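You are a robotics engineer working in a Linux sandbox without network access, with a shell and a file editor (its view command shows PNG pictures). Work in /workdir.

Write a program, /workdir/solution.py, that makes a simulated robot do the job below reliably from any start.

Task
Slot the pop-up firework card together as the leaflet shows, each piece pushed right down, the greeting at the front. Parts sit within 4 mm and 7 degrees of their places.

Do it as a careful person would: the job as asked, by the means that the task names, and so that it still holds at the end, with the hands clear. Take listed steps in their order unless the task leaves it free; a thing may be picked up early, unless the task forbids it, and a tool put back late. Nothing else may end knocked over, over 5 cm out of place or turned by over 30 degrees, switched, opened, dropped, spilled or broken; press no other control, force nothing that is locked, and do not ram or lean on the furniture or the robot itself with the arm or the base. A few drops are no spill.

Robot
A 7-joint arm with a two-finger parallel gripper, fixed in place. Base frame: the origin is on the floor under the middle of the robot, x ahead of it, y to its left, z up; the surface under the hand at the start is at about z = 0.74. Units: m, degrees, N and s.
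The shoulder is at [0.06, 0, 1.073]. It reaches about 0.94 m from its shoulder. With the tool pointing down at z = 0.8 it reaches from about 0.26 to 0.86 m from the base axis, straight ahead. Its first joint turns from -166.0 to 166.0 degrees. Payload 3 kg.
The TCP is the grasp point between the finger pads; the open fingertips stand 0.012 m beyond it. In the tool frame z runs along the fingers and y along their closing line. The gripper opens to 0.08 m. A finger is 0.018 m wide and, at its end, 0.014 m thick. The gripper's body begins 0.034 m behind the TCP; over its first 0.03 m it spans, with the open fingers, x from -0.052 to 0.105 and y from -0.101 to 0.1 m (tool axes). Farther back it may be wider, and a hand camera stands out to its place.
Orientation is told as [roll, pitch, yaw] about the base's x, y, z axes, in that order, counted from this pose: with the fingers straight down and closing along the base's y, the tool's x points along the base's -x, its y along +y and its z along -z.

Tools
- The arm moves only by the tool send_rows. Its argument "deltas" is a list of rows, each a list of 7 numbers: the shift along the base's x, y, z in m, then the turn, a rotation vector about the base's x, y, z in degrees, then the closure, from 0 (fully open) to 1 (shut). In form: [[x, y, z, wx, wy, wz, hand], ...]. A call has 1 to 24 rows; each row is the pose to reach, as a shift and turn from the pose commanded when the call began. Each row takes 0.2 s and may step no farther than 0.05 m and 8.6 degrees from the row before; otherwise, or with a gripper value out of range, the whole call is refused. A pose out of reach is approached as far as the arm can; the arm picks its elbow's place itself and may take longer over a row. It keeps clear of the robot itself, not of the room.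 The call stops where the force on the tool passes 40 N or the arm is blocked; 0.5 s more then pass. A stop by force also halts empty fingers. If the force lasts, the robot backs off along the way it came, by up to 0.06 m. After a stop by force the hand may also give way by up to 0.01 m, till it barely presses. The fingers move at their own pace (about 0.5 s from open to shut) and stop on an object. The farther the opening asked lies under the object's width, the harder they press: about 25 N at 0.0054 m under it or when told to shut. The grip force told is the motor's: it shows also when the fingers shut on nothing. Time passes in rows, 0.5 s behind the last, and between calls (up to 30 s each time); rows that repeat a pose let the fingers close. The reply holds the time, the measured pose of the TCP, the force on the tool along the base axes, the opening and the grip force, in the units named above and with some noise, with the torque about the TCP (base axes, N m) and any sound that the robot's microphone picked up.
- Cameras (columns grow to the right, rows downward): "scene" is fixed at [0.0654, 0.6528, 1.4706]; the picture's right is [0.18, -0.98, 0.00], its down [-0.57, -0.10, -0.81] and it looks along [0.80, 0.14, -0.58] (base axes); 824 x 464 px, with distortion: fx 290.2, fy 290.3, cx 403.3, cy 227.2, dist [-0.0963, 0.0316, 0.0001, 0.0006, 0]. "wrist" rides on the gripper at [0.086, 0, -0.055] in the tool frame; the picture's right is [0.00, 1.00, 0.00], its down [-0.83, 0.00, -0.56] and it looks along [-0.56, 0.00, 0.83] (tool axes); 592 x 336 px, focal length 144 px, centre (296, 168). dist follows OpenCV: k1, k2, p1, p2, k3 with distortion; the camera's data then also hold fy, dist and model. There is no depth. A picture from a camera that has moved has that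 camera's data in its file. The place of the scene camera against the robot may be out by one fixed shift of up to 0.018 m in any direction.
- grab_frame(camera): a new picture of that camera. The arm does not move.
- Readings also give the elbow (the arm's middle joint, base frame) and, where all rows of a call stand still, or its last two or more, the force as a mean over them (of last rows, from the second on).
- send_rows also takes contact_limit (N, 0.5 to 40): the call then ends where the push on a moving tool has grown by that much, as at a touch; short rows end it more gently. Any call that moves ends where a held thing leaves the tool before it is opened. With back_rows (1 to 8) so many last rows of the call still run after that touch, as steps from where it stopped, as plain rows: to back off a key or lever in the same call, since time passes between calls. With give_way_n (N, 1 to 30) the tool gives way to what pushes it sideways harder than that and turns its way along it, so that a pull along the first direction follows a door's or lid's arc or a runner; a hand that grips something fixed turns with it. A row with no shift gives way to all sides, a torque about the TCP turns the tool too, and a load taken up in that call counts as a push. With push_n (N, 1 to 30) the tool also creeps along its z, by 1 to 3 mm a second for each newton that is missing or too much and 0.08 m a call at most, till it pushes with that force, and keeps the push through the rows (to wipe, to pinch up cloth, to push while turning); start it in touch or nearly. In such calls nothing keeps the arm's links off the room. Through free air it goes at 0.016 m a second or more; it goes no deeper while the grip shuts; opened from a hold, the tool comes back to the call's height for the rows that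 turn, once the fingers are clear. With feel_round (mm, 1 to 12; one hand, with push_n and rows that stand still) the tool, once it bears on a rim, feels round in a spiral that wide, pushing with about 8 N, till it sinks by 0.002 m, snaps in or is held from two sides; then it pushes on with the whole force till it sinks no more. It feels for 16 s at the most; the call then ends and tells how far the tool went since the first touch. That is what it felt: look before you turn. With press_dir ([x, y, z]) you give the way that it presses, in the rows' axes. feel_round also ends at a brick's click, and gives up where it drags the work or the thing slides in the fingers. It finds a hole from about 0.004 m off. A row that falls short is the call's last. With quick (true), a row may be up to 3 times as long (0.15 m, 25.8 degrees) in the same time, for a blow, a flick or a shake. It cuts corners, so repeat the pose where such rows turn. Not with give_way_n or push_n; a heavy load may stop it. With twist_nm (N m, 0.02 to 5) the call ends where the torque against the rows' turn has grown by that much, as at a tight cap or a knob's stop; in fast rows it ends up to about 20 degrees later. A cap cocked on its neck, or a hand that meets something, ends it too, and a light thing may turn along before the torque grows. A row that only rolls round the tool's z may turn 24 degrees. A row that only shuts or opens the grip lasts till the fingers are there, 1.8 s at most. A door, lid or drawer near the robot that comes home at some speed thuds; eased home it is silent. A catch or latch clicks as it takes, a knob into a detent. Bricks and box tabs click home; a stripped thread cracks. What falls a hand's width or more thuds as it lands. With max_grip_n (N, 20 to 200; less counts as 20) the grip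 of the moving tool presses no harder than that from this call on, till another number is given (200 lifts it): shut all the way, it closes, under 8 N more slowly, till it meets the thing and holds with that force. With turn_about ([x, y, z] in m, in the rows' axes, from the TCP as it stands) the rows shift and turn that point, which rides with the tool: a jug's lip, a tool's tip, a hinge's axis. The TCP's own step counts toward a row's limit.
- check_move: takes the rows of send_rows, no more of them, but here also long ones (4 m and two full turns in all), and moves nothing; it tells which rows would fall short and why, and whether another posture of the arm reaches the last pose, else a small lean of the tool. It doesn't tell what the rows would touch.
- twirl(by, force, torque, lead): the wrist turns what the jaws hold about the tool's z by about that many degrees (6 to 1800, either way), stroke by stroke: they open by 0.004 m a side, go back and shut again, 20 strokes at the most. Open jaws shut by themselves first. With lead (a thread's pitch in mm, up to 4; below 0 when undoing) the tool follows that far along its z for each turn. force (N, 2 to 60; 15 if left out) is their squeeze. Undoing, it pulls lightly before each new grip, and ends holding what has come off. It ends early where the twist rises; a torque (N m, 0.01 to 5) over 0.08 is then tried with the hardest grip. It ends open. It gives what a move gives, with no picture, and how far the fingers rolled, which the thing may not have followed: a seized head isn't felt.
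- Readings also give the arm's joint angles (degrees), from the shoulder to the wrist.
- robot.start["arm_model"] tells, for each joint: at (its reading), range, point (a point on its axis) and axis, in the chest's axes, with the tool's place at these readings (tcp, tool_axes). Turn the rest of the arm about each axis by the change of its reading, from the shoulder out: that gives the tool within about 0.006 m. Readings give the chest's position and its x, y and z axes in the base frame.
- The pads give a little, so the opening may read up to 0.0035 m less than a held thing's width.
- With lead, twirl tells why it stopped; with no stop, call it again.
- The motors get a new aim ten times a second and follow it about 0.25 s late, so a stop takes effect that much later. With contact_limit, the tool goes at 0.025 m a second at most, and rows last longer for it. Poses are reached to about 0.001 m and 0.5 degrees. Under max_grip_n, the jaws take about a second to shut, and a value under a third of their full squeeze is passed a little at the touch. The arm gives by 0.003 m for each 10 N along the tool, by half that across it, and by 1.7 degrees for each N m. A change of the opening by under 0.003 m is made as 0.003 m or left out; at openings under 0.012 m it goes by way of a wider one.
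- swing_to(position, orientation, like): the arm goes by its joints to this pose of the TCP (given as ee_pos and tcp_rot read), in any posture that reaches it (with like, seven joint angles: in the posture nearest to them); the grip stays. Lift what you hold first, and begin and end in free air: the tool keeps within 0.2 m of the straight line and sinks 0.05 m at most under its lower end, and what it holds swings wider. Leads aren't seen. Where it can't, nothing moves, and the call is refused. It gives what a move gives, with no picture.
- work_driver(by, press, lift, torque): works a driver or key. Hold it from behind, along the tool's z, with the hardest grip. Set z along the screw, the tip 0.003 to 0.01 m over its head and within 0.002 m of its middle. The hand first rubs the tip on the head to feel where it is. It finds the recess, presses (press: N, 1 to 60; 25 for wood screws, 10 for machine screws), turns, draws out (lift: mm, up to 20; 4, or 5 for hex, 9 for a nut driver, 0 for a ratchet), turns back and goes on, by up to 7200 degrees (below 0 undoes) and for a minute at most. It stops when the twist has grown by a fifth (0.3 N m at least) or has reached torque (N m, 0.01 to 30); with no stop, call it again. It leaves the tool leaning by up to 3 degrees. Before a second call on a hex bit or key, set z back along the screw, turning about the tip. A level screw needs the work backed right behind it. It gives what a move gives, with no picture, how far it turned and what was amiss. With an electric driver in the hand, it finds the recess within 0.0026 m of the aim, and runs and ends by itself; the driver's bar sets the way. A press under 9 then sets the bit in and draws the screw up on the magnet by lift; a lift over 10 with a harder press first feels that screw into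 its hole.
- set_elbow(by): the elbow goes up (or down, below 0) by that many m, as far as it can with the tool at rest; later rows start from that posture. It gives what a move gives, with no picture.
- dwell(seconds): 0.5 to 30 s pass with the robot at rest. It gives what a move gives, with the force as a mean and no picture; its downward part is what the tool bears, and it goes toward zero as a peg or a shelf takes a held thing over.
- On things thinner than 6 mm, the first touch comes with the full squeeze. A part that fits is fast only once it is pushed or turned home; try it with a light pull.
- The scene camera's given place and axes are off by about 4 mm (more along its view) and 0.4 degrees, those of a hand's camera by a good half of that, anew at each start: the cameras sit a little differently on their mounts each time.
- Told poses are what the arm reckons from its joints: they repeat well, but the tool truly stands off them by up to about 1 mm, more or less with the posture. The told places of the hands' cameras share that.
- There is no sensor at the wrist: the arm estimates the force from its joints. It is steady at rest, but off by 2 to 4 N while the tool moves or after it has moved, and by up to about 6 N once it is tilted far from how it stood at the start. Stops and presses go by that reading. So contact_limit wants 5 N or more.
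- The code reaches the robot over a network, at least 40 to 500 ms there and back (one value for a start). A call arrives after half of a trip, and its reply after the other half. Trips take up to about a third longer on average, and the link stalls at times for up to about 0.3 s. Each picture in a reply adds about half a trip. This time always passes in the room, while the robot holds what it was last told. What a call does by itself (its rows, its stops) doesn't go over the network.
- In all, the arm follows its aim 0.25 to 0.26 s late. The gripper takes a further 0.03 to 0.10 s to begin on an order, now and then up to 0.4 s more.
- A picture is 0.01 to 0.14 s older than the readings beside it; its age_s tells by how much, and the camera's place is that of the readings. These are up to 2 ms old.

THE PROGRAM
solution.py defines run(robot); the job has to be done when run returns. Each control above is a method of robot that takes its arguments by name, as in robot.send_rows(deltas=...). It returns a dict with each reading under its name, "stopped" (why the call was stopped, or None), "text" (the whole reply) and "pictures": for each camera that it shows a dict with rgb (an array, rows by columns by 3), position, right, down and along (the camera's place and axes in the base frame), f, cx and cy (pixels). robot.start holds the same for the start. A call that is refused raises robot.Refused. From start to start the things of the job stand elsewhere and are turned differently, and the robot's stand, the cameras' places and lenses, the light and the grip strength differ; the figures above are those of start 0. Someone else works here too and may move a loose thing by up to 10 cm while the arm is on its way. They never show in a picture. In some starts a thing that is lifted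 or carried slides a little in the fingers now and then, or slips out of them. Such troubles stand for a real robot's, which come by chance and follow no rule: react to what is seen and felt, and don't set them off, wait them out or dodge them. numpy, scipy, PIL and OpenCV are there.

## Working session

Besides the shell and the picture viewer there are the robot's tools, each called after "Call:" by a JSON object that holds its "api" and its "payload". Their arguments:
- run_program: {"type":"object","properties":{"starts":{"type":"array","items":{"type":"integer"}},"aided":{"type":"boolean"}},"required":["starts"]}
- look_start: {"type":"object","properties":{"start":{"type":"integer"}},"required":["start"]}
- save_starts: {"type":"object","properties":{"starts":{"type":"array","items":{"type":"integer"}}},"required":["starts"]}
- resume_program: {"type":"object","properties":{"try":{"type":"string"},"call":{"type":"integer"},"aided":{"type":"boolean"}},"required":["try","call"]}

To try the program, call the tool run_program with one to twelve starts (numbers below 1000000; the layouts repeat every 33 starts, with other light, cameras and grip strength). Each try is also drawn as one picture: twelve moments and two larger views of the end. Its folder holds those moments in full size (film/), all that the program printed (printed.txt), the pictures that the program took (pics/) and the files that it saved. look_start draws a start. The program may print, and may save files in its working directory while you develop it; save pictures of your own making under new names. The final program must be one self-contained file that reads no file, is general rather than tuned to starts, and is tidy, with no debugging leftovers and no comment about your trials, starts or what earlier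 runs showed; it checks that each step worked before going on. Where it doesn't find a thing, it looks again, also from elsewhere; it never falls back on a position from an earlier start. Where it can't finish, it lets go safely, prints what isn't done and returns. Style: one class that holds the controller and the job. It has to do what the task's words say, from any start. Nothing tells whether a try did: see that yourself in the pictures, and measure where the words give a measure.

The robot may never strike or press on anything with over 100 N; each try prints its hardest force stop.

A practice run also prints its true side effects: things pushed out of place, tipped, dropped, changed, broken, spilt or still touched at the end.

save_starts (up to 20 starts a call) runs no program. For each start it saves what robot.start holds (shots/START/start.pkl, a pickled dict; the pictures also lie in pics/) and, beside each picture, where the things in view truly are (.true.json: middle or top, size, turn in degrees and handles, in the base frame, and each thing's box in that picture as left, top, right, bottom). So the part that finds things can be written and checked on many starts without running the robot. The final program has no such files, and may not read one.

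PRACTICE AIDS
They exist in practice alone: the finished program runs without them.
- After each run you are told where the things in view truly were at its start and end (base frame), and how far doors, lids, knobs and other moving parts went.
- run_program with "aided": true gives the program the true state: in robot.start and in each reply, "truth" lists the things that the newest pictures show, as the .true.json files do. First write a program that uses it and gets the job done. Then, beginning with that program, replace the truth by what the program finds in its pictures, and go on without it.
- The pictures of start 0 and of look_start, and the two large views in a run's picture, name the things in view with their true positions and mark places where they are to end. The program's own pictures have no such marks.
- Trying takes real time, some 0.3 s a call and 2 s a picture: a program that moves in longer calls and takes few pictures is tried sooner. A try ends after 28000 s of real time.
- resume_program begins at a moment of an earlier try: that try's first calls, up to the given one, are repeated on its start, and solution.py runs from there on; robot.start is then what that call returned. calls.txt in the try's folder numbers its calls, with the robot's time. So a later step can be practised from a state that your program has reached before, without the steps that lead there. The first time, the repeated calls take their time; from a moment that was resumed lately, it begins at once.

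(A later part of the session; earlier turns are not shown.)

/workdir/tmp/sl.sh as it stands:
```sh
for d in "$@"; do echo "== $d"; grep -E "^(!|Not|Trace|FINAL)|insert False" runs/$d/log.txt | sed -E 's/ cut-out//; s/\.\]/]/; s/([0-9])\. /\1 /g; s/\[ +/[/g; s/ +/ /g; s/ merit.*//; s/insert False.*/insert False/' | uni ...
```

Call:
{"api": "run_program", "payload": {"starts": [19,20,23,24,25,26,27,28,29,30,31,32], "aided": true}}

```text
start 19: the program ran to its end; ended at 768 s after 674 calls; force stops 0; side effects: none; picture: runs/045_start19/film.png
truly, at the start (base frame, m): pop-up card base middle [0.565, 0.304, 0.765], turned -125.0 degrees; slotted card strut middle [0.738, 0.15, 0.763], turned 52.0 degrees; slotted card strut middle [0.785, 0.114, 0.763], turned 52.0 degrees; slotted card strut middle [0.832, 0.077, 0.763], turned 52.0 degrees; short firework cut-out middle [0.368, 0.47, 0.781], turned -45.0 degrees; short firework cut-out middle [0.415, 0.423, 0.781], turned -45.0 degrees; short firework cut-out middle [0.322, 0.517, 0.781], turned -45.0 degrees; medium firework cut-out middle [0.468, 0.476, 0.794], turned -45.0 degrees; medium firework cut-out middle [0.375, 0.57, 0.794], turned -45.0 degrees; medium firework cut-out middle [0.421, 0.523, 0.794], turned -45.0 degrees; tall firework cut-out middle [0.429, 0.624, 0.807], turned -45.0 degrees; tall firework cut-out middle [0.522, 0.53, 0.807], turned -45.0 degrees; tall firework cut-out middle [0.476, 0.577, 0.807], turned -45.0 degrees; night sky backdrop middle [0.86, 0.21, 0.818], turned -38.0 degrees
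truly, at the end (base frame, m): pop-up card base middle [0.566, 0.307, 0.765], turned -45.0 degrees; slotted card strut middle [0.538, 0.335, 0.776], turned 45.0 degrees; slotted card strut middle [0.566, 0.307, 0.776], turned 45.0 degrees; slotted card strut middle [0.594, 0.279, 0.776], turned 45.0 degrees; short firework cut-out middle [0.511, 0.307, 0.798], turned -45.0 degrees; short firework cut-out middle [0.539, 0.28, 0.798], turned -45.0 degrees; short firework cut-out middle [0.567, 0.251, 0.798], turned -45.0 degrees; medium firework cut-out middle [0.527, 0.324, 0.811], turned -45.0 degrees; medium firework cut-out middle [0.555, 0.296, 0.811], turned -45.0 degrees; medium firework cut-out middle [0.584, 0.267, 0.811], turned -45.0 degrees; tall firework cut-out middle [0.545, 0.342, 0.824], turned -45.0 degrees; tall firework cut-out middle [0.573, 0.313, 0.824], turned -45.0 degrees; tall firework cut-out middle [0.601, 0.285, 0.824], turned -45.0 degrees; night sky backdrop middle [0.593, 0.334, 0.835], turned -45.0 degrees; cut-out board middle [0.421, 0.521, 0.751], turned -45.0 degrees; strut board middle [0.807, 0.145, 0.751], turned -37.0 degrees
FINAL -38,0/0 1,0/0 41,0/0 | +2,+1/0 +1,+1/0 +1,+0/0 +1,-2/5 +1,-2/5 +2,-2/5 +2,-3/5 +2,-4/5 +1,-4/5 bd +1,-1/0 [l3 l6 l7 l4 l7]

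start 20: the program ran to its end; ended at 222 s after 156 calls; force stops 0; side effects: none; picture: runs/045_start20/film.png
truly, at the start (base frame, m): pop-up card base middle [0.608, 0.37, 0.765], turned -62.0 degrees; slotted card strut middle [0.745, 0.2, 0.763], turned 22.0 degrees; slotted card strut middle [0.768, 0.145, 0.763], turned 22.0 degrees; slotted card strut middle [0.791, 0.089, 0.763], turned 22.0 degrees; short firework cut-out middle [0.354, 0.484, 0.781], turned -47.0 degrees; short firework cut-out middle [0.399, 0.436, 0.781], turned -47.0 degrees; short firework cut-out middle [0.309, 0.532, 0.781], turned -47.0 degrees; medium firework cut-out middle [0.454, 0.487, 0.794], turned -47.0 degrees; medium firework cut-out middle [0.363, 0.583, 0.794], turned -47.0 degrees; medium firework cut-out middle [0.409, 0.535, 0.794], turned -47.0 degrees; tall firework cut-out middle [0.419, 0.636, 0.807], turned -47.0 degrees; tall firework cut-out middle [0.51, 0.54, 0.807], turned -47.0 degrees; tall firework cut-out middle [0.465, 0.588, 0.807], turned -47.0 degrees; night sky backdrop middle [0.881, 0.192, 0.818], turned -68.0 degrees; cut-out board middle [0.409, 0.535, 0.751], turned -47.0 degrees; yellow baby t-shirt middle [0.214, 0.795, 0.748], its own corners (two of the hem, then the upper outer ends) [[0.108, 0.766, 0.742], [0.112, 0.761, 0.755], [0.118, 0.867, 0.745], [0.122, 0.879, 0.749]], the middle of its top edge [0.215, 0.686, 0.761], 32% lying open
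truly, at the end (base frame, m): pop-up card base middle [0.609, 0.373, 0.765], turned -48.0 degrees; slotted card strut middle [0.582, 0.402, 0.776], turned 43.0 degrees; slotted card strut middle [0.609, 0.373, 0.776], turned 43.0 degrees; slotted card strut middle [0.636, 0.343, 0.776], turned 42.0 degrees; short firework cut-out middle [0.354, 0.484, 0.781], turned -47.0 degrees; short firework cut-out middle [0.399, 0.436, 0.781], turned -47.0 degrees; short firework cut-out middle [0.309, 0.532, 0.781], turned -47.0 degrees; medium firework cut-out middle [0.454, 0.487, 0.794], turned -47.0 degrees; medium firework cut-out middle [0.363, 0.583, 0.794], turned -47.0 degrees; medium firework cut-out middle [0.409, 0.535, 0.794], turned -47.0 degrees; tall firework cut-out middle [0.419, 0.636, 0.807], turned -47.0 degrees; tall firework cut-out middle [0.51, 0.54, 0.807], turned -47.0 degrees; tall firework cut-out middle [0.465, 0.588, 0.807], turned -47.0 degrees; night sky backdrop middle [0.881, 0.192, 0.818], turned -68.0 degrees; pop-up card leaflet middle [0.856, 0.551, 0.873], turned -37.0 degrees; strut board middle [0.805, 0.161, 0.751], turned -68.0 degrees
Not finished: a fallen piece could not be picked up.
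Not in the card: right strut, short pink cut-out, short yellow cut-out, short teal cut-out, medium yellow cut-out, medium teal cut-out, medium pink cut-out, tall teal cut-out, tall pink cut-out, tall yellow cut-out, backdrop

start 23: the program ran to its end; ended at 895 s after 791 calls; force stops 0; side effects: none; picture: runs/045_start23/film.png
truly, at the start (base frame, m): pop-up card base middle [0.544, 0.346, 0.765], turned 80.0 degrees; slotted card strut middle [0.691, 0.184, 0.763], turned 31.0 degrees; slotted card strut middle [0.722, 0.133, 0.763], turned 31.0 degrees; slotted card strut middle [0.753, 0.081, 0.763], turned 31.0 degrees; short firework cut-out middle [0.307, 0.46, 0.781], turned -46.0 degrees; short firework cut-out middle [0.352, 0.412, 0.781], turned -46.0 degrees; short firework cut-out middle [0.261, 0.507, 0.781], turned -46.0 degrees; medium firework cut-out middle [0.407, 0.464, 0.794], turned -46.0 degrees; medium firework cut-out middle [0.315, 0.559, 0.794], turned -46.0 degrees; medium firework cut-out middle [0.361, 0.511, 0.794], turned -46.0 degrees; tall firework cut-out middle [0.371, 0.612, 0.807], turned -46.0 degrees; tall firework cut-out middle [0.462, 0.517, 0.807], turned -46.0 degrees; tall firework cut-out middle [0.417, 0.564, 0.807], turned -46.0 degrees; night sky backdrop middle [0.827, 0.195, 0.818], turned -59.0 degrees; strut board middle [0.756, 0.153, 0.751], turned -59.0 degrees; cut-out board middle [0.361, 0.511, 0.751], turned -46.0 degrees
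truly, at the end (base frame, m): pop-up card base middle [0.551, 0.343, 0.765], turned -46.0 degrees; slotted card strut middle [0.523, 0.372, 0.776], turned 44.0 degrees; slotted card strut middle [0.551, 0.343, 0.776], turned 44.0 degrees; slotted card strut middle [0.579, 0.315, 0.776], turned 44.0 degrees; short firework cut-out middle [0.495, 0.344, 0.798], turned -46.0 degrees; short firework cut-out middle [0.522, 0.317, 0.798], turned -46.0 degrees; short firework cut-out middle [0.551, 0.288, 0.798], turned -46.0 degrees; medium firework cut-out middle [0.512, 0.361, 0.811], turned -46.0 degrees; medium firework cut-out middle [0.538, 0.334, 0.811], turned -46.0 degrees; medium firework cut-out middle [0.57, 0.306, 0.811], turned -45.0 degrees; tall firework cut-out middle [0.529, 0.379, 0.824], turned -46.0 degrees; tall firework cut-out middle [0.557, 0.351, 0.824], turned -46.0 degrees; tall firework cut-out middle [0.585, 0.322, 0.824], turned -46.0 degrees; night sky backdrop middle [0.579, 0.37, 0.835], turned -45.0 degrees; cut-out board middle [0.362, 0.511, 0.751], turned -46.0 degrees; strut board middle [0.739, 0.148, 0.751], turned -58.0 degrees
FINAL -40,1/0 0,0/0 40,0/0 | +0,+0/0 -2,+0/5 -1,+0/0 +0,-2/5 -2,-2/6 +0,+0/0 -1,-3/5 -1,-3/5 -1,-4/5 bd +1,-0/0 [l4 l5 l6 l3 l3 l6 l5 l7 l4 l8 l5]

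start 24: the program ran to its end; ended at 692 s after 515 calls; force stops 0; side effects: none; picture: runs/045_start24/film.png
truly, at the start (base frame, m): pop-up card base middle [0.566, 0.355, 0.765], turned 12.0 degrees; slotted card strut middle [0.737, 0.277, 0.763], turned 23.0 degrees; slotted card strut middle [0.761, 0.222, 0.763], turned 23.0 degrees; slotted card strut middle [0.784, 0.166, 0.763], turned 23.0 degrees; short firework cut-out middle [0.38, 0.519, 0.781], turned -42.0 degrees; short firework cut-out middle [0.429, 0.475, 0.781], turned -42.0 degrees; short firework cut-out middle [0.331, 0.563, 0.781], turned -42.0 degrees; medium firework cut-out middle [0.479, 0.531, 0.794], turned -42.0 degrees; medium firework cut-out middle [0.381, 0.619, 0.794], turned -42.0 degrees; medium firework cut-out middle [0.43, 0.575, 0.794], turned -42.0 degrees; tall firework cut-out middle [0.433, 0.677, 0.807], turned -42.0 degrees; tall firework cut-out middle [0.531, 0.588, 0.807], turned -42.0 degrees; tall firework cut-out middle [0.482, 0.632, 0.807], turned -42.0 degrees; night sky backdrop middle [0.874, 0.269, 0.818], turned -67.0 degrees; cut-out board middle [0.43, 0.575, 0.751], turned -42.0 degrees
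truly, at the end (base frame, m): pop-up card base middle [0.546, 0.364, 0.765], turned -42.0 degrees; slotted card strut middle [0.516, 0.391, 0.776], turned 48.0 degrees; slotted card strut middle [0.546, 0.364, 0.776], turned 48.0 degrees; slotted card strut middle [0.576, 0.337, 0.776], turned 48.0 degrees; short firework cut-out middle [0.49, 0.362, 0.798], turned -42.0 degrees; short firework cut-out middle [0.52, 0.335, 0.798], turned -42.0 degrees; short firework cut-out middle [0.549, 0.308, 0.798], turned -42.0 degrees; medium firework cut-out middle [0.505, 0.38, 0.811], turned -42.0 degrees; medium firework cut-out middle [0.535, 0.352, 0.811], turned -42.0 degrees; medium firework cut-out middle [0.567, 0.327, 0.811], turned -42.0 degrees; tall firework cut-out middle [0.522, 0.398, 0.824], turned -42.0 degrees; tall firework cut-out middle [0.552, 0.37, 0.824], turned -42.0 degrees; tall firework cut-out middle [0.582, 0.344, 0.824], turned -42.0 degrees; night sky backdrop middle [0.729, 0.215, 0.764], turned -66.0 degrees; strut board middle [0.719, 0.212, 0.751], turned -67.0 degrees
Not finished: a fallen piece could not be picked up.
Not in the card: backdrop

start 25: the program ran to its end; ended at 692 s after 571 calls; force stops 0; side effects: none; picture: runs/045_start25/film.png
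truly, at the start (base frame, m): pop-up card base middle [0.502, 0.31, 0.765], turned 77.0 degrees; slotted card strut middle [0.658, 0.178, 0.763], turned 60.0 degrees; slotted card strut middle [0.71, 0.148, 0.763], turned 60.0 degrees; slotted card strut middle [0.762, 0.118, 0.763], turned 60.0 degrees; short firework cut-out middle [0.302, 0.458, 0.781], turned -46.0 degrees; short firework cut-out middle [0.348, 0.411, 0.781], turned -46.0 degrees; short firework cut-out middle [0.256, 0.506, 0.781], turned -46.0 degrees; medium firework cut-out middle [0.402, 0.464, 0.794], turned -46.0 degrees; medium firework cut-out middle [0.309, 0.558, 0.794], turned -46.0 degrees; medium firework cut-out middle [0.355, 0.511, 0.794], turned -46.0 degrees; tall firework cut-out middle [0.364, 0.612, 0.807], turned -46.0 degrees; tall firework cut-out middle [0.457, 0.517, 0.807], turned -46.0 degrees; tall firework cut-out middle [0.41, 0.565, 0.807], turned -46.0 degrees; night sky backdrop middle [0.771, 0.254, 0.818], turned -30.0 degrees; strut board middle [0.73, 0.183, 0.751], turned -30.0 degrees
truly, at the end (base frame, m): pop-up card base middle [0.507, 0.31, 0.765], turned -45.0 degrees; slotted card strut middle [0.479, 0.338, 0.776], turned 45.0 degrees; slotted card strut middle [0.508, 0.31, 0.776], turned 45.0 degrees; slotted card strut middle [0.536, 0.282, 0.776], turned 45.0 degrees; short firework cut-out middle [0.452, 0.311, 0.798], turned -45.0 degrees; short firework cut-out middle [0.48, 0.283, 0.798], turned -44.0 degrees; short firework cut-out middle [0.506, 0.256, 0.798], turned -45.0 degrees; medium firework cut-out middle [0.468, 0.328, 0.811], turned -45.0 degrees; medium firework cut-out middle [0.496, 0.299, 0.811], turned -45.0 degrees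; medium firework cut-out middle [0.525, 0.271, 0.811], turned -45.0 degrees; tall firework cut-out middle [0.486, 0.345, 0.824], turned -45.0 degrees; tall firework cut-out middle [0.514, 0.316, 0.824], turned -45.0 degrees; tall firework cut-out middle [0.542, 0.289, 0.824], turned -45.0 degrees; night sky backdrop middle [0.535, 0.338, 0.835], turned -45.0 degrees; cut-out board middle [0.355, 0.51, 0.751], turned -46.0 degrees; strut board middle [0.73, 0.182, 0.751], turned -30.0 degrees
FINAL -40,0/0 1,1/0 40,1/0 | +0,+1/0 -0,+1/0 -3,+0/5 -0,-1/5 +0,-2/5 +0,-2/5 +1,-3/5 +1,-4/5 -0,-3/5 bd +0,+1/0 [l5 l6 l8]

start 26: the program ran to its end; ended at 308 s after 179 calls; force stops 0; side effects: none; picture: runs/045_start26/film.png
truly, at the start (base frame, m): pop-up card base middle [0.598, 0.321, 0.765], turned 85.0 degrees; slotted card strut middle [0.714, 0.212, 0.763], turned 46.0 degrees; slotted card strut middle [0.757, 0.17, 0.763], turned 46.0 degrees; slotted card strut middle [0.801, 0.129, 0.763], turned 46.0 degrees; short firework cut-out middle [0.368, 0.46, 0.781], turned -45.0 degrees; short firework cut-out middle [0.414, 0.413, 0.781], turned -45.0 degrees; short firework cut-out middle [0.321, 0.506, 0.781], turned -45.0 degrees; medium firework cut-out middle [0.467, 0.466, 0.794], turned -45.0 degrees; medium firework cut-out middle [0.374, 0.559, 0.794], turned -45.0 degrees; medium firework cut-out middle [0.421, 0.513, 0.794], turned -45.0 degrees; tall firework cut-out middle [0.428, 0.614, 0.807], turned -45.0 degrees; tall firework cut-out middle [0.522, 0.52, 0.807], turned -45.0 degrees; tall firework cut-out middle [0.475, 0.567, 0.807], turned -45.0 degrees; night sky backdrop middle [0.842, 0.259, 0.818], turned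 -44.0 degrees; cut-out board middle [0.421, 0.513, 0.751], turned -45.0 degrees
truly, at the end (base frame, m): pop-up card base middle [0.6, 0.323, 0.765], turned -44.0 degrees; slotted card strut middle [0.571, 0.351, 0.776], turned 46.0 degrees; slotted card strut middle [0.6, 0.323, 0.776], turned 46.0 degrees; slotted card strut middle [0.629, 0.295, 0.776], turned 46.0 degrees; short firework cut-out middle [0.368, 0.46, 0.781], turned -45.0 degrees; short firework cut-out middle [0.414, 0.413, 0.781], turned -45.0 degrees; short firework cut-out middle [0.321, 0.506, 0.781], turned -45.0 degrees; medium firework cut-out middle [0.467, 0.466, 0.794], turned -45.0 degrees; medium firework cut-out middle [0.374, 0.559, 0.794], turned -45.0 degrees; medium firework cut-out middle [0.421, 0.513, 0.794], turned -45.0 degrees; tall firework cut-out middle [0.428, 0.614, 0.807], turned -45.0 degrees; tall firework cut-out middle [0.522, 0.52, 0.807], turned -45.0 degrees; tall firework cut-out middle [0.475, 0.567, 0.807], turned -45.0 degrees; night sky backdrop middle [0.84, 0.259, 0.818], turned -44.0 degrees; strut board middle [0.784, 0.199, 0.751], turned -44.0 degrees; pop-up card leaflet middle [0.776, 0.554, 0.873], turned -46.0 degrees
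Not finished: a fallen piece could not be picked up.
Not in the card: right strut, short pink cut-out, short yellow cut-out, short teal cut-out, medium yellow cut-out, medium teal cut-out, medium pink cut-out, tall teal cut-out, tall pink cut-out, tall yellow cut-out, backdrop

start 27: the program ran to its end; ended at 599 s after 520 calls; force stops 1, the hardest at 40 N; side effects: none; picture: runs/045_start27/film.png
truly, at the start (base frame, m): pop-up card base middle [0.568, 0.391, 0.765], turned -99.0 degrees; slotted card strut middle [0.671, 0.231, 0.763], turned 49.0 degrees; slotted card strut middle [0.716, 0.192, 0.763], turned 49.0 degrees; slotted card strut middle [0.762, 0.152, 0.763], turned 49.0 degrees; short firework cut-out middle [0.332, 0.495, 0.781], turned -45.0 degrees; short firework cut-out middle [0.379, 0.448, 0.781], turned -45.0 degrees; short firework cut-out middle [0.286, 0.542, 0.781], turned -45.0 degrees; medium firework cut-out middle [0.432, 0.501, 0.794], turned -45.0 degrees; medium firework cut-out middle [0.339, 0.595, 0.794], turned -45.0 degrees; medium firework cut-out middle [0.385, 0.548, 0.794], turned -45.0 degrees; tall firework cut-out middle [0.393, 0.649, 0.807], turned -45.0 degrees; tall firework cut-out middle [0.486, 0.556, 0.807], turned -45.0 degrees; tall firework cut-out middle [0.44, 0.602, 0.807], turned -45.0 degrees; night sky backdrop middle [0.797, 0.284, 0.818], turned -41.0 degrees
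truly, at the end (base frame, m): pop-up card base middle [0.578, 0.386, 0.765], turned -46.0 degrees; slotted card strut middle [0.551, 0.415, 0.776], turned 44.0 degrees; slotted card strut middle [0.578, 0.386, 0.776], turned 44.0 degrees; slotted card strut middle [0.606, 0.357, 0.776], turned 44.0 degrees; short firework cut-out middle [0.522, 0.388, 0.798], turned -46.0 degrees; short firework cut-out middle [0.551, 0.359, 0.798], turned -46.0 degrees; short firework cut-out middle [0.579, 0.33, 0.798], turned -46.0 degrees; medium firework cut-out middle [0.54, 0.404, 0.811], turned -46.0 degrees; medium firework cut-out middle [0.567, 0.375, 0.811], turned -46.0 degrees; medium firework cut-out middle [0.595, 0.346, 0.811], turned -46.0 degrees; tall firework cut-out middle [0.557, 0.421, 0.824], turned -46.0 degrees; tall firework cut-out middle [0.585, 0.393, 0.824], turned -46.0 degrees; tall firework cut-out middle [0.613, 0.364, 0.824], turned -46.0 degrees; night sky backdrop middle [0.606, 0.414, 0.835], turned -46.0 degrees; strut board middle [0.728, 0.215, 0.751], turned -41.0 degrees; cut-out board middle [0.386, 0.548, 0.751], turned -45.0 degrees
FINAL -40,0/0 0,-1/0 40,-1/0 | -1,-1/0 +0,-0/0 +1,-0/0 +0,-3/5 -0,-4/5 +0,-4/5 -0,-5/5 -1,-4/5 -0,-4/5 bd -1,-0/0 []

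start 28: the program ran to its end; ended at 664 s after 552 calls; force stops 0; side effects: none; picture: runs/045_start28/film.png
truly, at the start (base frame, m): pop-up card base middle [0.615, 0.379, 0.765], turned -158.0 degrees; slotted card strut middle [0.73, 0.209, 0.763], turned 46.0 degrees; slotted card strut middle [0.774, 0.167, 0.763], turned 46.0 degrees; slotted card strut middle [0.817, 0.125, 0.763], turned 46.0 degrees; short firework cut-out middle [0.4, 0.516, 0.781], turned -46.0 degrees; short firework cut-out middle [0.445, 0.468, 0.781], turned -46.0 degrees; short firework cut-out middle [0.354, 0.564, 0.781], turned -46.0 degrees; medium firework cut-out middle [0.499, 0.52, 0.794], turned -46.0 degrees; medium firework cut-out middle [0.408, 0.616, 0.794], turned -46.0 degrees; medium firework cut-out middle [0.454, 0.568, 0.794], turned -46.0 degrees; tall firework cut-out middle [0.464, 0.669, 0.807], turned -46.0 degrees; tall firework cut-out middle [0.555, 0.573, 0.807], turned -46.0 degrees; tall firework cut-out middle [0.51, 0.621, 0.807], turned -46.0 degrees; night sky backdrop middle [0.859, 0.255, 0.818], turned -44.0 degrees
truly, at the end (base frame, m): pop-up card base middle [0.62, 0.377, 0.765], turned -47.0 degrees; slotted card strut middle [0.592, 0.406, 0.776], turned 43.0 degrees; slotted card strut middle [0.619, 0.377, 0.776], turned 43.0 degrees; slotted card strut middle [0.647, 0.348, 0.776], turned 43.0 degrees; short firework cut-out middle [0.564, 0.38, 0.798], turned -47.0 degrees; short firework cut-out middle [0.591, 0.35, 0.798], turned -47.0 degrees; short firework cut-out middle [0.619, 0.322, 0.798], turned -47.0 degrees; medium firework cut-out middle [0.58, 0.396, 0.811], turned -47.0 degrees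; medium firework cut-out middle [0.608, 0.367, 0.811], turned -47.0 degrees; medium firework cut-out middle [0.636, 0.337, 0.811], turned -46.0 degrees; tall firework cut-out middle [0.599, 0.413, 0.824], turned -47.0 degrees; tall firework cut-out middle [0.626, 0.384, 0.824], turned -47.0 degrees; tall firework cut-out middle [0.655, 0.353, 0.824], turned -47.0 degrees; night sky backdrop middle [0.648, 0.404, 0.835], turned -47.0 degrees; cut-out board middle [0.453, 0.567, 0.751], turned -46.0 degrees; strut board middle [0.8, 0.196, 0.751], turned -44.0 degrees
FINAL -40,0/0 0,0/0 40,0/0 | -0,+1/0 +0,-0/0 -0,+1/0 -1,-3/5 -1,-2/5 +0,-2/5 -0,-3/5 -1,-3/5 +2,-4/5 bd -0,+0/0 []

start 29: the program ran to its end; ended at 721 s after 572 calls; force stops 0; side effects: none; picture: runs/045_start29/film.png
truly, at the start (base frame, m): pop-up card base middle [0.638, -0.177, 0.765], turned 142.0 degrees; slotted card strut middle [0.719, -0.357, 0.763], turned -29.0 degrees; slotted card strut middle [0.689, -0.409, 0.763], turned -29.0 degrees; slotted card strut middle [0.66, -0.462, 0.763], turned -29.0 degrees; short firework cut-out middle [0.644, 0.078, 0.781], turned -87.0 degrees; short firework cut-out middle [0.648, 0.013, 0.781], turned -87.0 degrees; short firework cut-out middle [0.641, 0.144, 0.781], turned -87.0 degrees; medium firework cut-out middle [0.723, 0.017, 0.794], turned -87.0 degrees; medium firework cut-out middle [0.715, 0.148, 0.794], turned -87.0 degrees; medium firework cut-out middle [0.719, 0.083, 0.794], turned -87.0 degrees; tall firework cut-out middle [0.792, 0.153, 0.807], turned -87.0 degrees; tall firework cut-out middle [0.8, 0.021, 0.807], turned -87.0 degrees; tall firework cut-out middle [0.796, 0.087, 0.807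], turned -87.0 degrees; night sky backdrop middle [0.796, -0.469, 0.818], turned -119.0 degrees; cut-out board middle [0.719, 0.083, 0.751], turned -87.0 degrees
truly, at the end (base frame, m): pop-up card base middle [0.636, -0.137, 0.765], turned -87.0 degrees; slotted card strut middle [0.634, -0.097, 0.776], turned 3.0 degrees; slotted card strut middle [0.636, -0.137, 0.776], turned 3.0 degrees; slotted card strut middle [0.638, -0.177, 0.776], turned 3.0 degrees; short firework cut-out middle [0.595, -0.099, 0.798], turned -86.0 degrees; short firework cut-out middle [0.597, -0.139, 0.798], turned -87.0 degrees; short firework cut-out middle [0.599, -0.179, 0.798], turned -87.0 degrees; medium firework cut-out middle [0.618, -0.098, 0.811], turned -87.0 degrees; medium firework cut-out middle [0.621, -0.137, 0.811], turned -87.0 degrees; medium firework cut-out middle [0.623, -0.177, 0.811], turned -87.0 degrees; tall firework cut-out middle [0.643, -0.097, 0.824], turned -87.0 degrees; tall firework cut-out middle [0.645, -0.136, 0.824], turned -87.0 degrees; tall firework cut-out middle [0.648, -0.176, 0.824], turned -87.0 degrees; night sky backdrop middle [0.675, -0.134, 0.835], turned -87.0 degrees; cut-out board middle [0.717, 0.083, 0.751], turned -87.0 degrees; strut board middle [0.723, -0.429, 0.751], turned -119.0 degrees
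FINAL -39,-1/0 1,-1/0 41,-2/0 | +1,-1/0 +1,-1/0 +1,-2/0 +1,-4/5 +0,-3/5 +0,-4/5 +1,-5/5 +0,-5/5 +1,-5/5 bd +0,-1/0 []

start 30: the program ran to its end; ended at 795 s after 567 calls; force stops 0; side effects: none; picture: runs/045_start30/film.png
truly, at the start (base frame, m): pop-up card base middle [0.565, 0.403, 0.765], turned -101.0 degrees; slotted card strut middle [0.725, 0.273, 0.763], turned 35.0 degrees; slotted card strut middle [0.76, 0.224, 0.763], turned 35.0 degrees; slotted card strut middle [0.794, 0.174, 0.763], turned 35.0 degrees; short firework cut-out middle [0.335, 0.566, 0.781], turned -43.0 degrees; short firework cut-out middle [0.384, 0.522, 0.781], turned -43.0 degrees; short firework cut-out middle [0.287, 0.611, 0.781], turned -43.0 degrees; medium firework cut-out middle [0.435, 0.577, 0.794], turned -43.0 degrees; medium firework cut-out middle [0.338, 0.666, 0.794], turned -43.0 degrees; medium firework cut-out middle [0.386, 0.622, 0.794], turned -43.0 degrees; tall firework cut-out middle [0.39, 0.723, 0.807], turned -43.0 degrees; tall firework cut-out middle [0.487, 0.633, 0.807], turned -43.0 degrees; tall firework cut-out middle [0.439, 0.678, 0.807], turned -43.0 degrees; night sky backdrop middle [0.86, 0.294, 0.818], turned -55.0 degrees
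truly, at the end (base frame, m): pop-up card base middle [0.567, 0.405, 0.765], turned -42.0 degrees; slotted card strut middle [0.538, 0.432, 0.776], turned 48.0 degrees; slotted card strut middle [0.567, 0.405, 0.776], turned 48.0 degrees; slotted card strut middle [0.597, 0.378, 0.776], turned 48.0 degrees; short firework cut-out middle [0.512, 0.403, 0.798], turned -42.0 degrees; short firework cut-out middle [0.542, 0.376, 0.798], turned -42.0 degrees; short firework cut-out middle [0.57, 0.348, 0.798], turned -42.0 degrees; medium firework cut-out middle [0.527, 0.42, 0.811], turned -42.0 degrees; medium firework cut-out middle [0.557, 0.394, 0.811], turned -42.0 degrees; medium firework cut-out middle [0.587, 0.367, 0.811], turned -42.0 degrees; tall firework cut-out middle [0.544, 0.438, 0.824], turned -42.0 degrees; tall firework cut-out middle [0.574, 0.412, 0.824], turned -42.0 degrees; tall firework cut-out middle [0.603, 0.385, 0.824], turned -42.0 degrees; night sky backdrop middle [0.594, 0.434, 0.835], turned -42.0 degrees; strut board middle [0.792, 0.245, 0.751], turned -55.0 degrees; cut-out board middle [0.377, 0.608, 0.751], turned -42.0 degrees
FINAL -40,0/0 0,0/0 40,0/0 | -0,+1/0 +0,+1/0 -0,-2/5 -0,-3/5 -1,-2/5 -0,-2/5 +0,-4/5 +0,-3/5 -0,-4/5 bd +0,+0/0 []

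start 31: the program ran to its end; ended at 607 s after 520 calls; force stops 0; side effects: none; picture: runs/045_start31/film.png
truly, at the start (base frame, m): pop-up card base middle [0.412, 0.422, 0.765], turned -143.0 degrees; slotted card strut middle [0.579, 0.242, 0.763], turned 46.0 degrees; slotted card strut middle [0.622, 0.2, 0.763], turned 46.0 degrees; slotted card strut middle [0.665, 0.159, 0.763], turned 46.0 degrees; short firework cut-out middle [0.221, 0.545, 0.781], turned -43.0 degrees; short firework cut-out middle [0.27, 0.5, 0.781], turned -43.0 degrees; short firework cut-out middle [0.173, 0.59, 0.781], turned -43.0 degrees; medium firework cut-out middle [0.321, 0.555, 0.794], turned -43.0 degrees; medium firework cut-out middle [0.224, 0.645, 0.794], turned -43.0 degrees; medium firework cut-out middle [0.272, 0.6, 0.794], turned -43.0 degrees; tall firework cut-out middle [0.276, 0.701, 0.807], turned -43.0 degrees; tall firework cut-out middle [0.373, 0.611, 0.807], turned -43.0 degrees; tall firework cut-out middle [0.325, 0.656, 0.807], turned -43.0 degrees; night sky backdrop middle [0.708, 0.288, 0.818], turned -44.0 degrees; strut board middle [0.65, 0.229, 0.751], turned -44.0 degrees
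truly, at the end (base frame, m): pop-up card base middle [0.434, 0.407, 0.765], turned -43.0 degrees; slotted card strut middle [0.405, 0.434, 0.776], turned 48.0 degrees; slotted card strut middle [0.434, 0.407, 0.776], turned 47.0 degrees; slotted card strut middle [0.464, 0.38, 0.776], turned 47.0 degrees; short firework cut-out middle [0.378, 0.406, 0.798], turned -42.0 degrees; short firework cut-out middle [0.408, 0.379, 0.798], turned -42.0 degrees; short firework cut-out middle [0.437, 0.352, 0.798], turned -43.0 degrees; medium firework cut-out middle [0.394, 0.423, 0.811], turned -42.0 degrees; medium firework cut-out middle [0.425, 0.398, 0.811], turned -43.0 degrees; medium firework cut-out middle [0.453, 0.369, 0.811], turned -43.0 degrees; tall firework cut-out middle [0.411, 0.441, 0.824], turned -42.0 degrees; tall firework cut-out middle [0.44, 0.414, 0.824], turned -43.0 degrees; tall firework cut-out middle [0.469, 0.387, 0.824], turned -43.0 degrees; night sky backdrop middle [0.461, 0.436, 0.835], turned -43.0 degrees; cut-out board middle [0.272, 0.599, 0.751], turned -43.0 degrees; strut board middle [0.651, 0.229, 0.751], turned -44.0 degrees
FINAL -40,1/0 0,0/0 40,1/0 | -1,+1/0 -0,+1/0 -1,+1/0 -0,-2/5 -1,+0/0 -0,-2/5 -0,-3/5 -0,-4/5 -1,-4/5 bd +0,+1/0 []

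start 32: the program ran to its end; ended at 685 s after 549 calls; force stops 0; side effects: none; picture: runs/045_start32/film.png
truly, at the start (base frame, m): pop-up card base middle [0.536, 0.457, 0.765], turned 131.0 degrees; slotted card strut middle [0.648, 0.237, 0.763], turned 41.0 degrees; slotted card strut middle [0.687, 0.191, 0.763], turned 41.0 degrees; slotted card strut middle [0.726, 0.145, 0.763], turned 41.0 degrees; short firework cut-out middle [0.295, 0.548, 0.781], turned -42.0 degrees; short firework cut-out middle [0.344, 0.504, 0.781], turned -42.0 degrees; short firework cut-out middle [0.246, 0.592, 0.781], turned -42.0 degrees; medium firework cut-out middle [0.394, 0.56, 0.794], turned -42.0 degrees; medium firework cut-out middle [0.295, 0.648, 0.794], turned -42.0 degrees; medium firework cut-out middle [0.345, 0.604, 0.794], turned -42.0 degrees; tall firework cut-out middle [0.347, 0.705, 0.807], turned -42.0 degrees; tall firework cut-out middle [0.445, 0.618, 0.807], turned -42.0 degrees; tall firework cut-out middle [0.396, 0.662, 0.807], turned -42.0 degrees; night sky backdrop middle [0.78, 0.271, 0.818], turned -49.0 degrees; cut-out board middle [0.345, 0.604, 0.751], turned -42.0 degrees
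truly, at the end (base frame, m): pop-up card base middle [0.546, 0.452, 0.765], turned -42.0 degrees; slotted card strut middle [0.516, 0.479, 0.776], turned 48.0 degrees; slotted card strut middle [0.546, 0.452, 0.776], turned 48.0 degrees; slotted card strut middle [0.576, 0.426, 0.776], turned 48.0 degrees; short firework cut-out middle [0.491, 0.45, 0.798], turned -42.0 degrees; short firework cut-out middle [0.52, 0.423, 0.798], turned -42.0 degrees; short firework cut-out middle [0.55, 0.396, 0.798], turned -42.0 degrees; medium firework cut-out middle [0.506, 0.467, 0.811], turned -42.0 degrees; medium firework cut-out middle [0.536, 0.441, 0.811], turned -42.0 degrees; medium firework cut-out middle [0.566, 0.414, 0.811], turned -42.0 degrees; tall firework cut-out middle [0.522, 0.486, 0.824], turned -42.0 degrees; tall firework cut-out middle [0.553, 0.459, 0.824], turned -42.0 degrees; tall firework cut-out middle [0.583, 0.432, 0.824], turned -42.0 degrees; night sky backdrop middle [0.572, 0.481, 0.835], turned -42.0 degrees; cut-out board middle [0.345, 0.604, 0.751], turned -42.0 degrees; strut board middle [0.717, 0.217, 0.751], turned -50.0 degrees
FINAL -41,-1/0 -1,-1/0 39,0/0 | -1,+0/0 -1,-1/0 -1,-1/0 -1,-3/5 -1,-3/5 -1,-3/5 -2,-4/5 -0,-4/5 -0,-4/5 bd -1,-1/0 []
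```

```bash
cd /workdir && cp core.py tmp/core_v23.py; N=14 sh tmp/sl.sh $(cd runs; ls -d 045_*) | grep -v FINAL; grep -B3 -A3 "STOP" runs/045_start27/log.txt | cut -c1-160 | head -30
```

```text
== 045_start19
== 045_start20
! slip at call 131 put right strut [294 36 130]
! seek v28 c142 0.39/0.19 [40 -1 37] yaw 89 roll 0 tilt 0 err [-0 -0 1.] 0
! drag False [0 0 0]
! seek v32 c153 0.40/0.24 [40 -1 37] yaw 89 roll 0 tilt 0 err [-0 -0 1.] 0
! drag False [0 0 0]
Not finished: a fallen piece could not be picked up.
Not in the card: right strut, short pink, short yellow cut-out, short teal cut-out, medium yellow cut-out, medium teal cut-out, me
== 045_start23
== 045_start24
! slip at call 483 put backdrop [495 1 263]
! seek v74 c502 0.59 [235 14 24] yaw -24 roll 0 tilt 90 err [-2 1 0.] 90
! drag False [0 0 0]
! seek v78 c512 0.59 [234 14 24] yaw -24 roll 0 tilt 90 err [-2 1 0.] 90
! drag False [0 0 0]
Not finished: a fallen piece could not be picked up.
Not in the card: backdrop
== 045_start25
== 045_start26
! slip at call 156 insert right strut [303 -7 79]
! seek v33 c166 0.38/0.23 [40 -1 36] yaw 89 roll 0 tilt 0 err [-0 0 0.] 0
! drag False [0 0 0]
! seek v37 c176 0.38/0.23 [40 -1 36] yaw 89 roll 0 tilt 0 err [-1 0 0.] 0
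! drag False [0 0 0]
Not finished: a fallen piece could not be picked up.
Not in the card: right strut, short pink, short yellow cut-out, short teal cut-out, medium yellow cut-out, medium teal cut-out, me
== 045_start27
== 045_start28
== 045_start29
! slip at call 76 put left strut [176 -99 130]
! seek v22 c86 0.32/0.30 [-14 9 64] yaw 86 roll 0 tilt 0 err [0 1 0.] 0
! grip w3 rp 0,0 ready ok
== 045_start30
== 045_start31
== 045_start32
! slip at call 147 take right strut [453 -70 70]
! seek v30 c157 0.42/0.19 [203 -88 24] yaw 82 roll 0 tilt 0 err [1 -0 1.] 1
! grip w3 rp 0,0 ready ok
   CARD -40,1/0 0,0/0 41,1/0 | -0,-0/0 +0,+0/0 +1,+1/0 +1,-3/5 +0,-1/3 +1,-2/5 +1,-3/5 
tall pink cut-out clock 453.4 call 392
  track v056 cut-out board True 0.73 [ 0.35  0.62 -0.01] (array([0.1, 1.2]), -0.6)
   STOP stopped in row 1: the force on the tool passed its limit at 40 N (the  [0.485 0.554 0.859] [1.6, -0.9, -1.8]
   foot [  -0.45     0.    -110.399]
  track v057 base True 0.87 [0.28 0.36 0.06] (array([0.3, 0.4]), -0.0)
  track v058 base True 0.89 [ 0.12 -0.13 -0.01] (array([0.4, 0.3]), -0.1)
```

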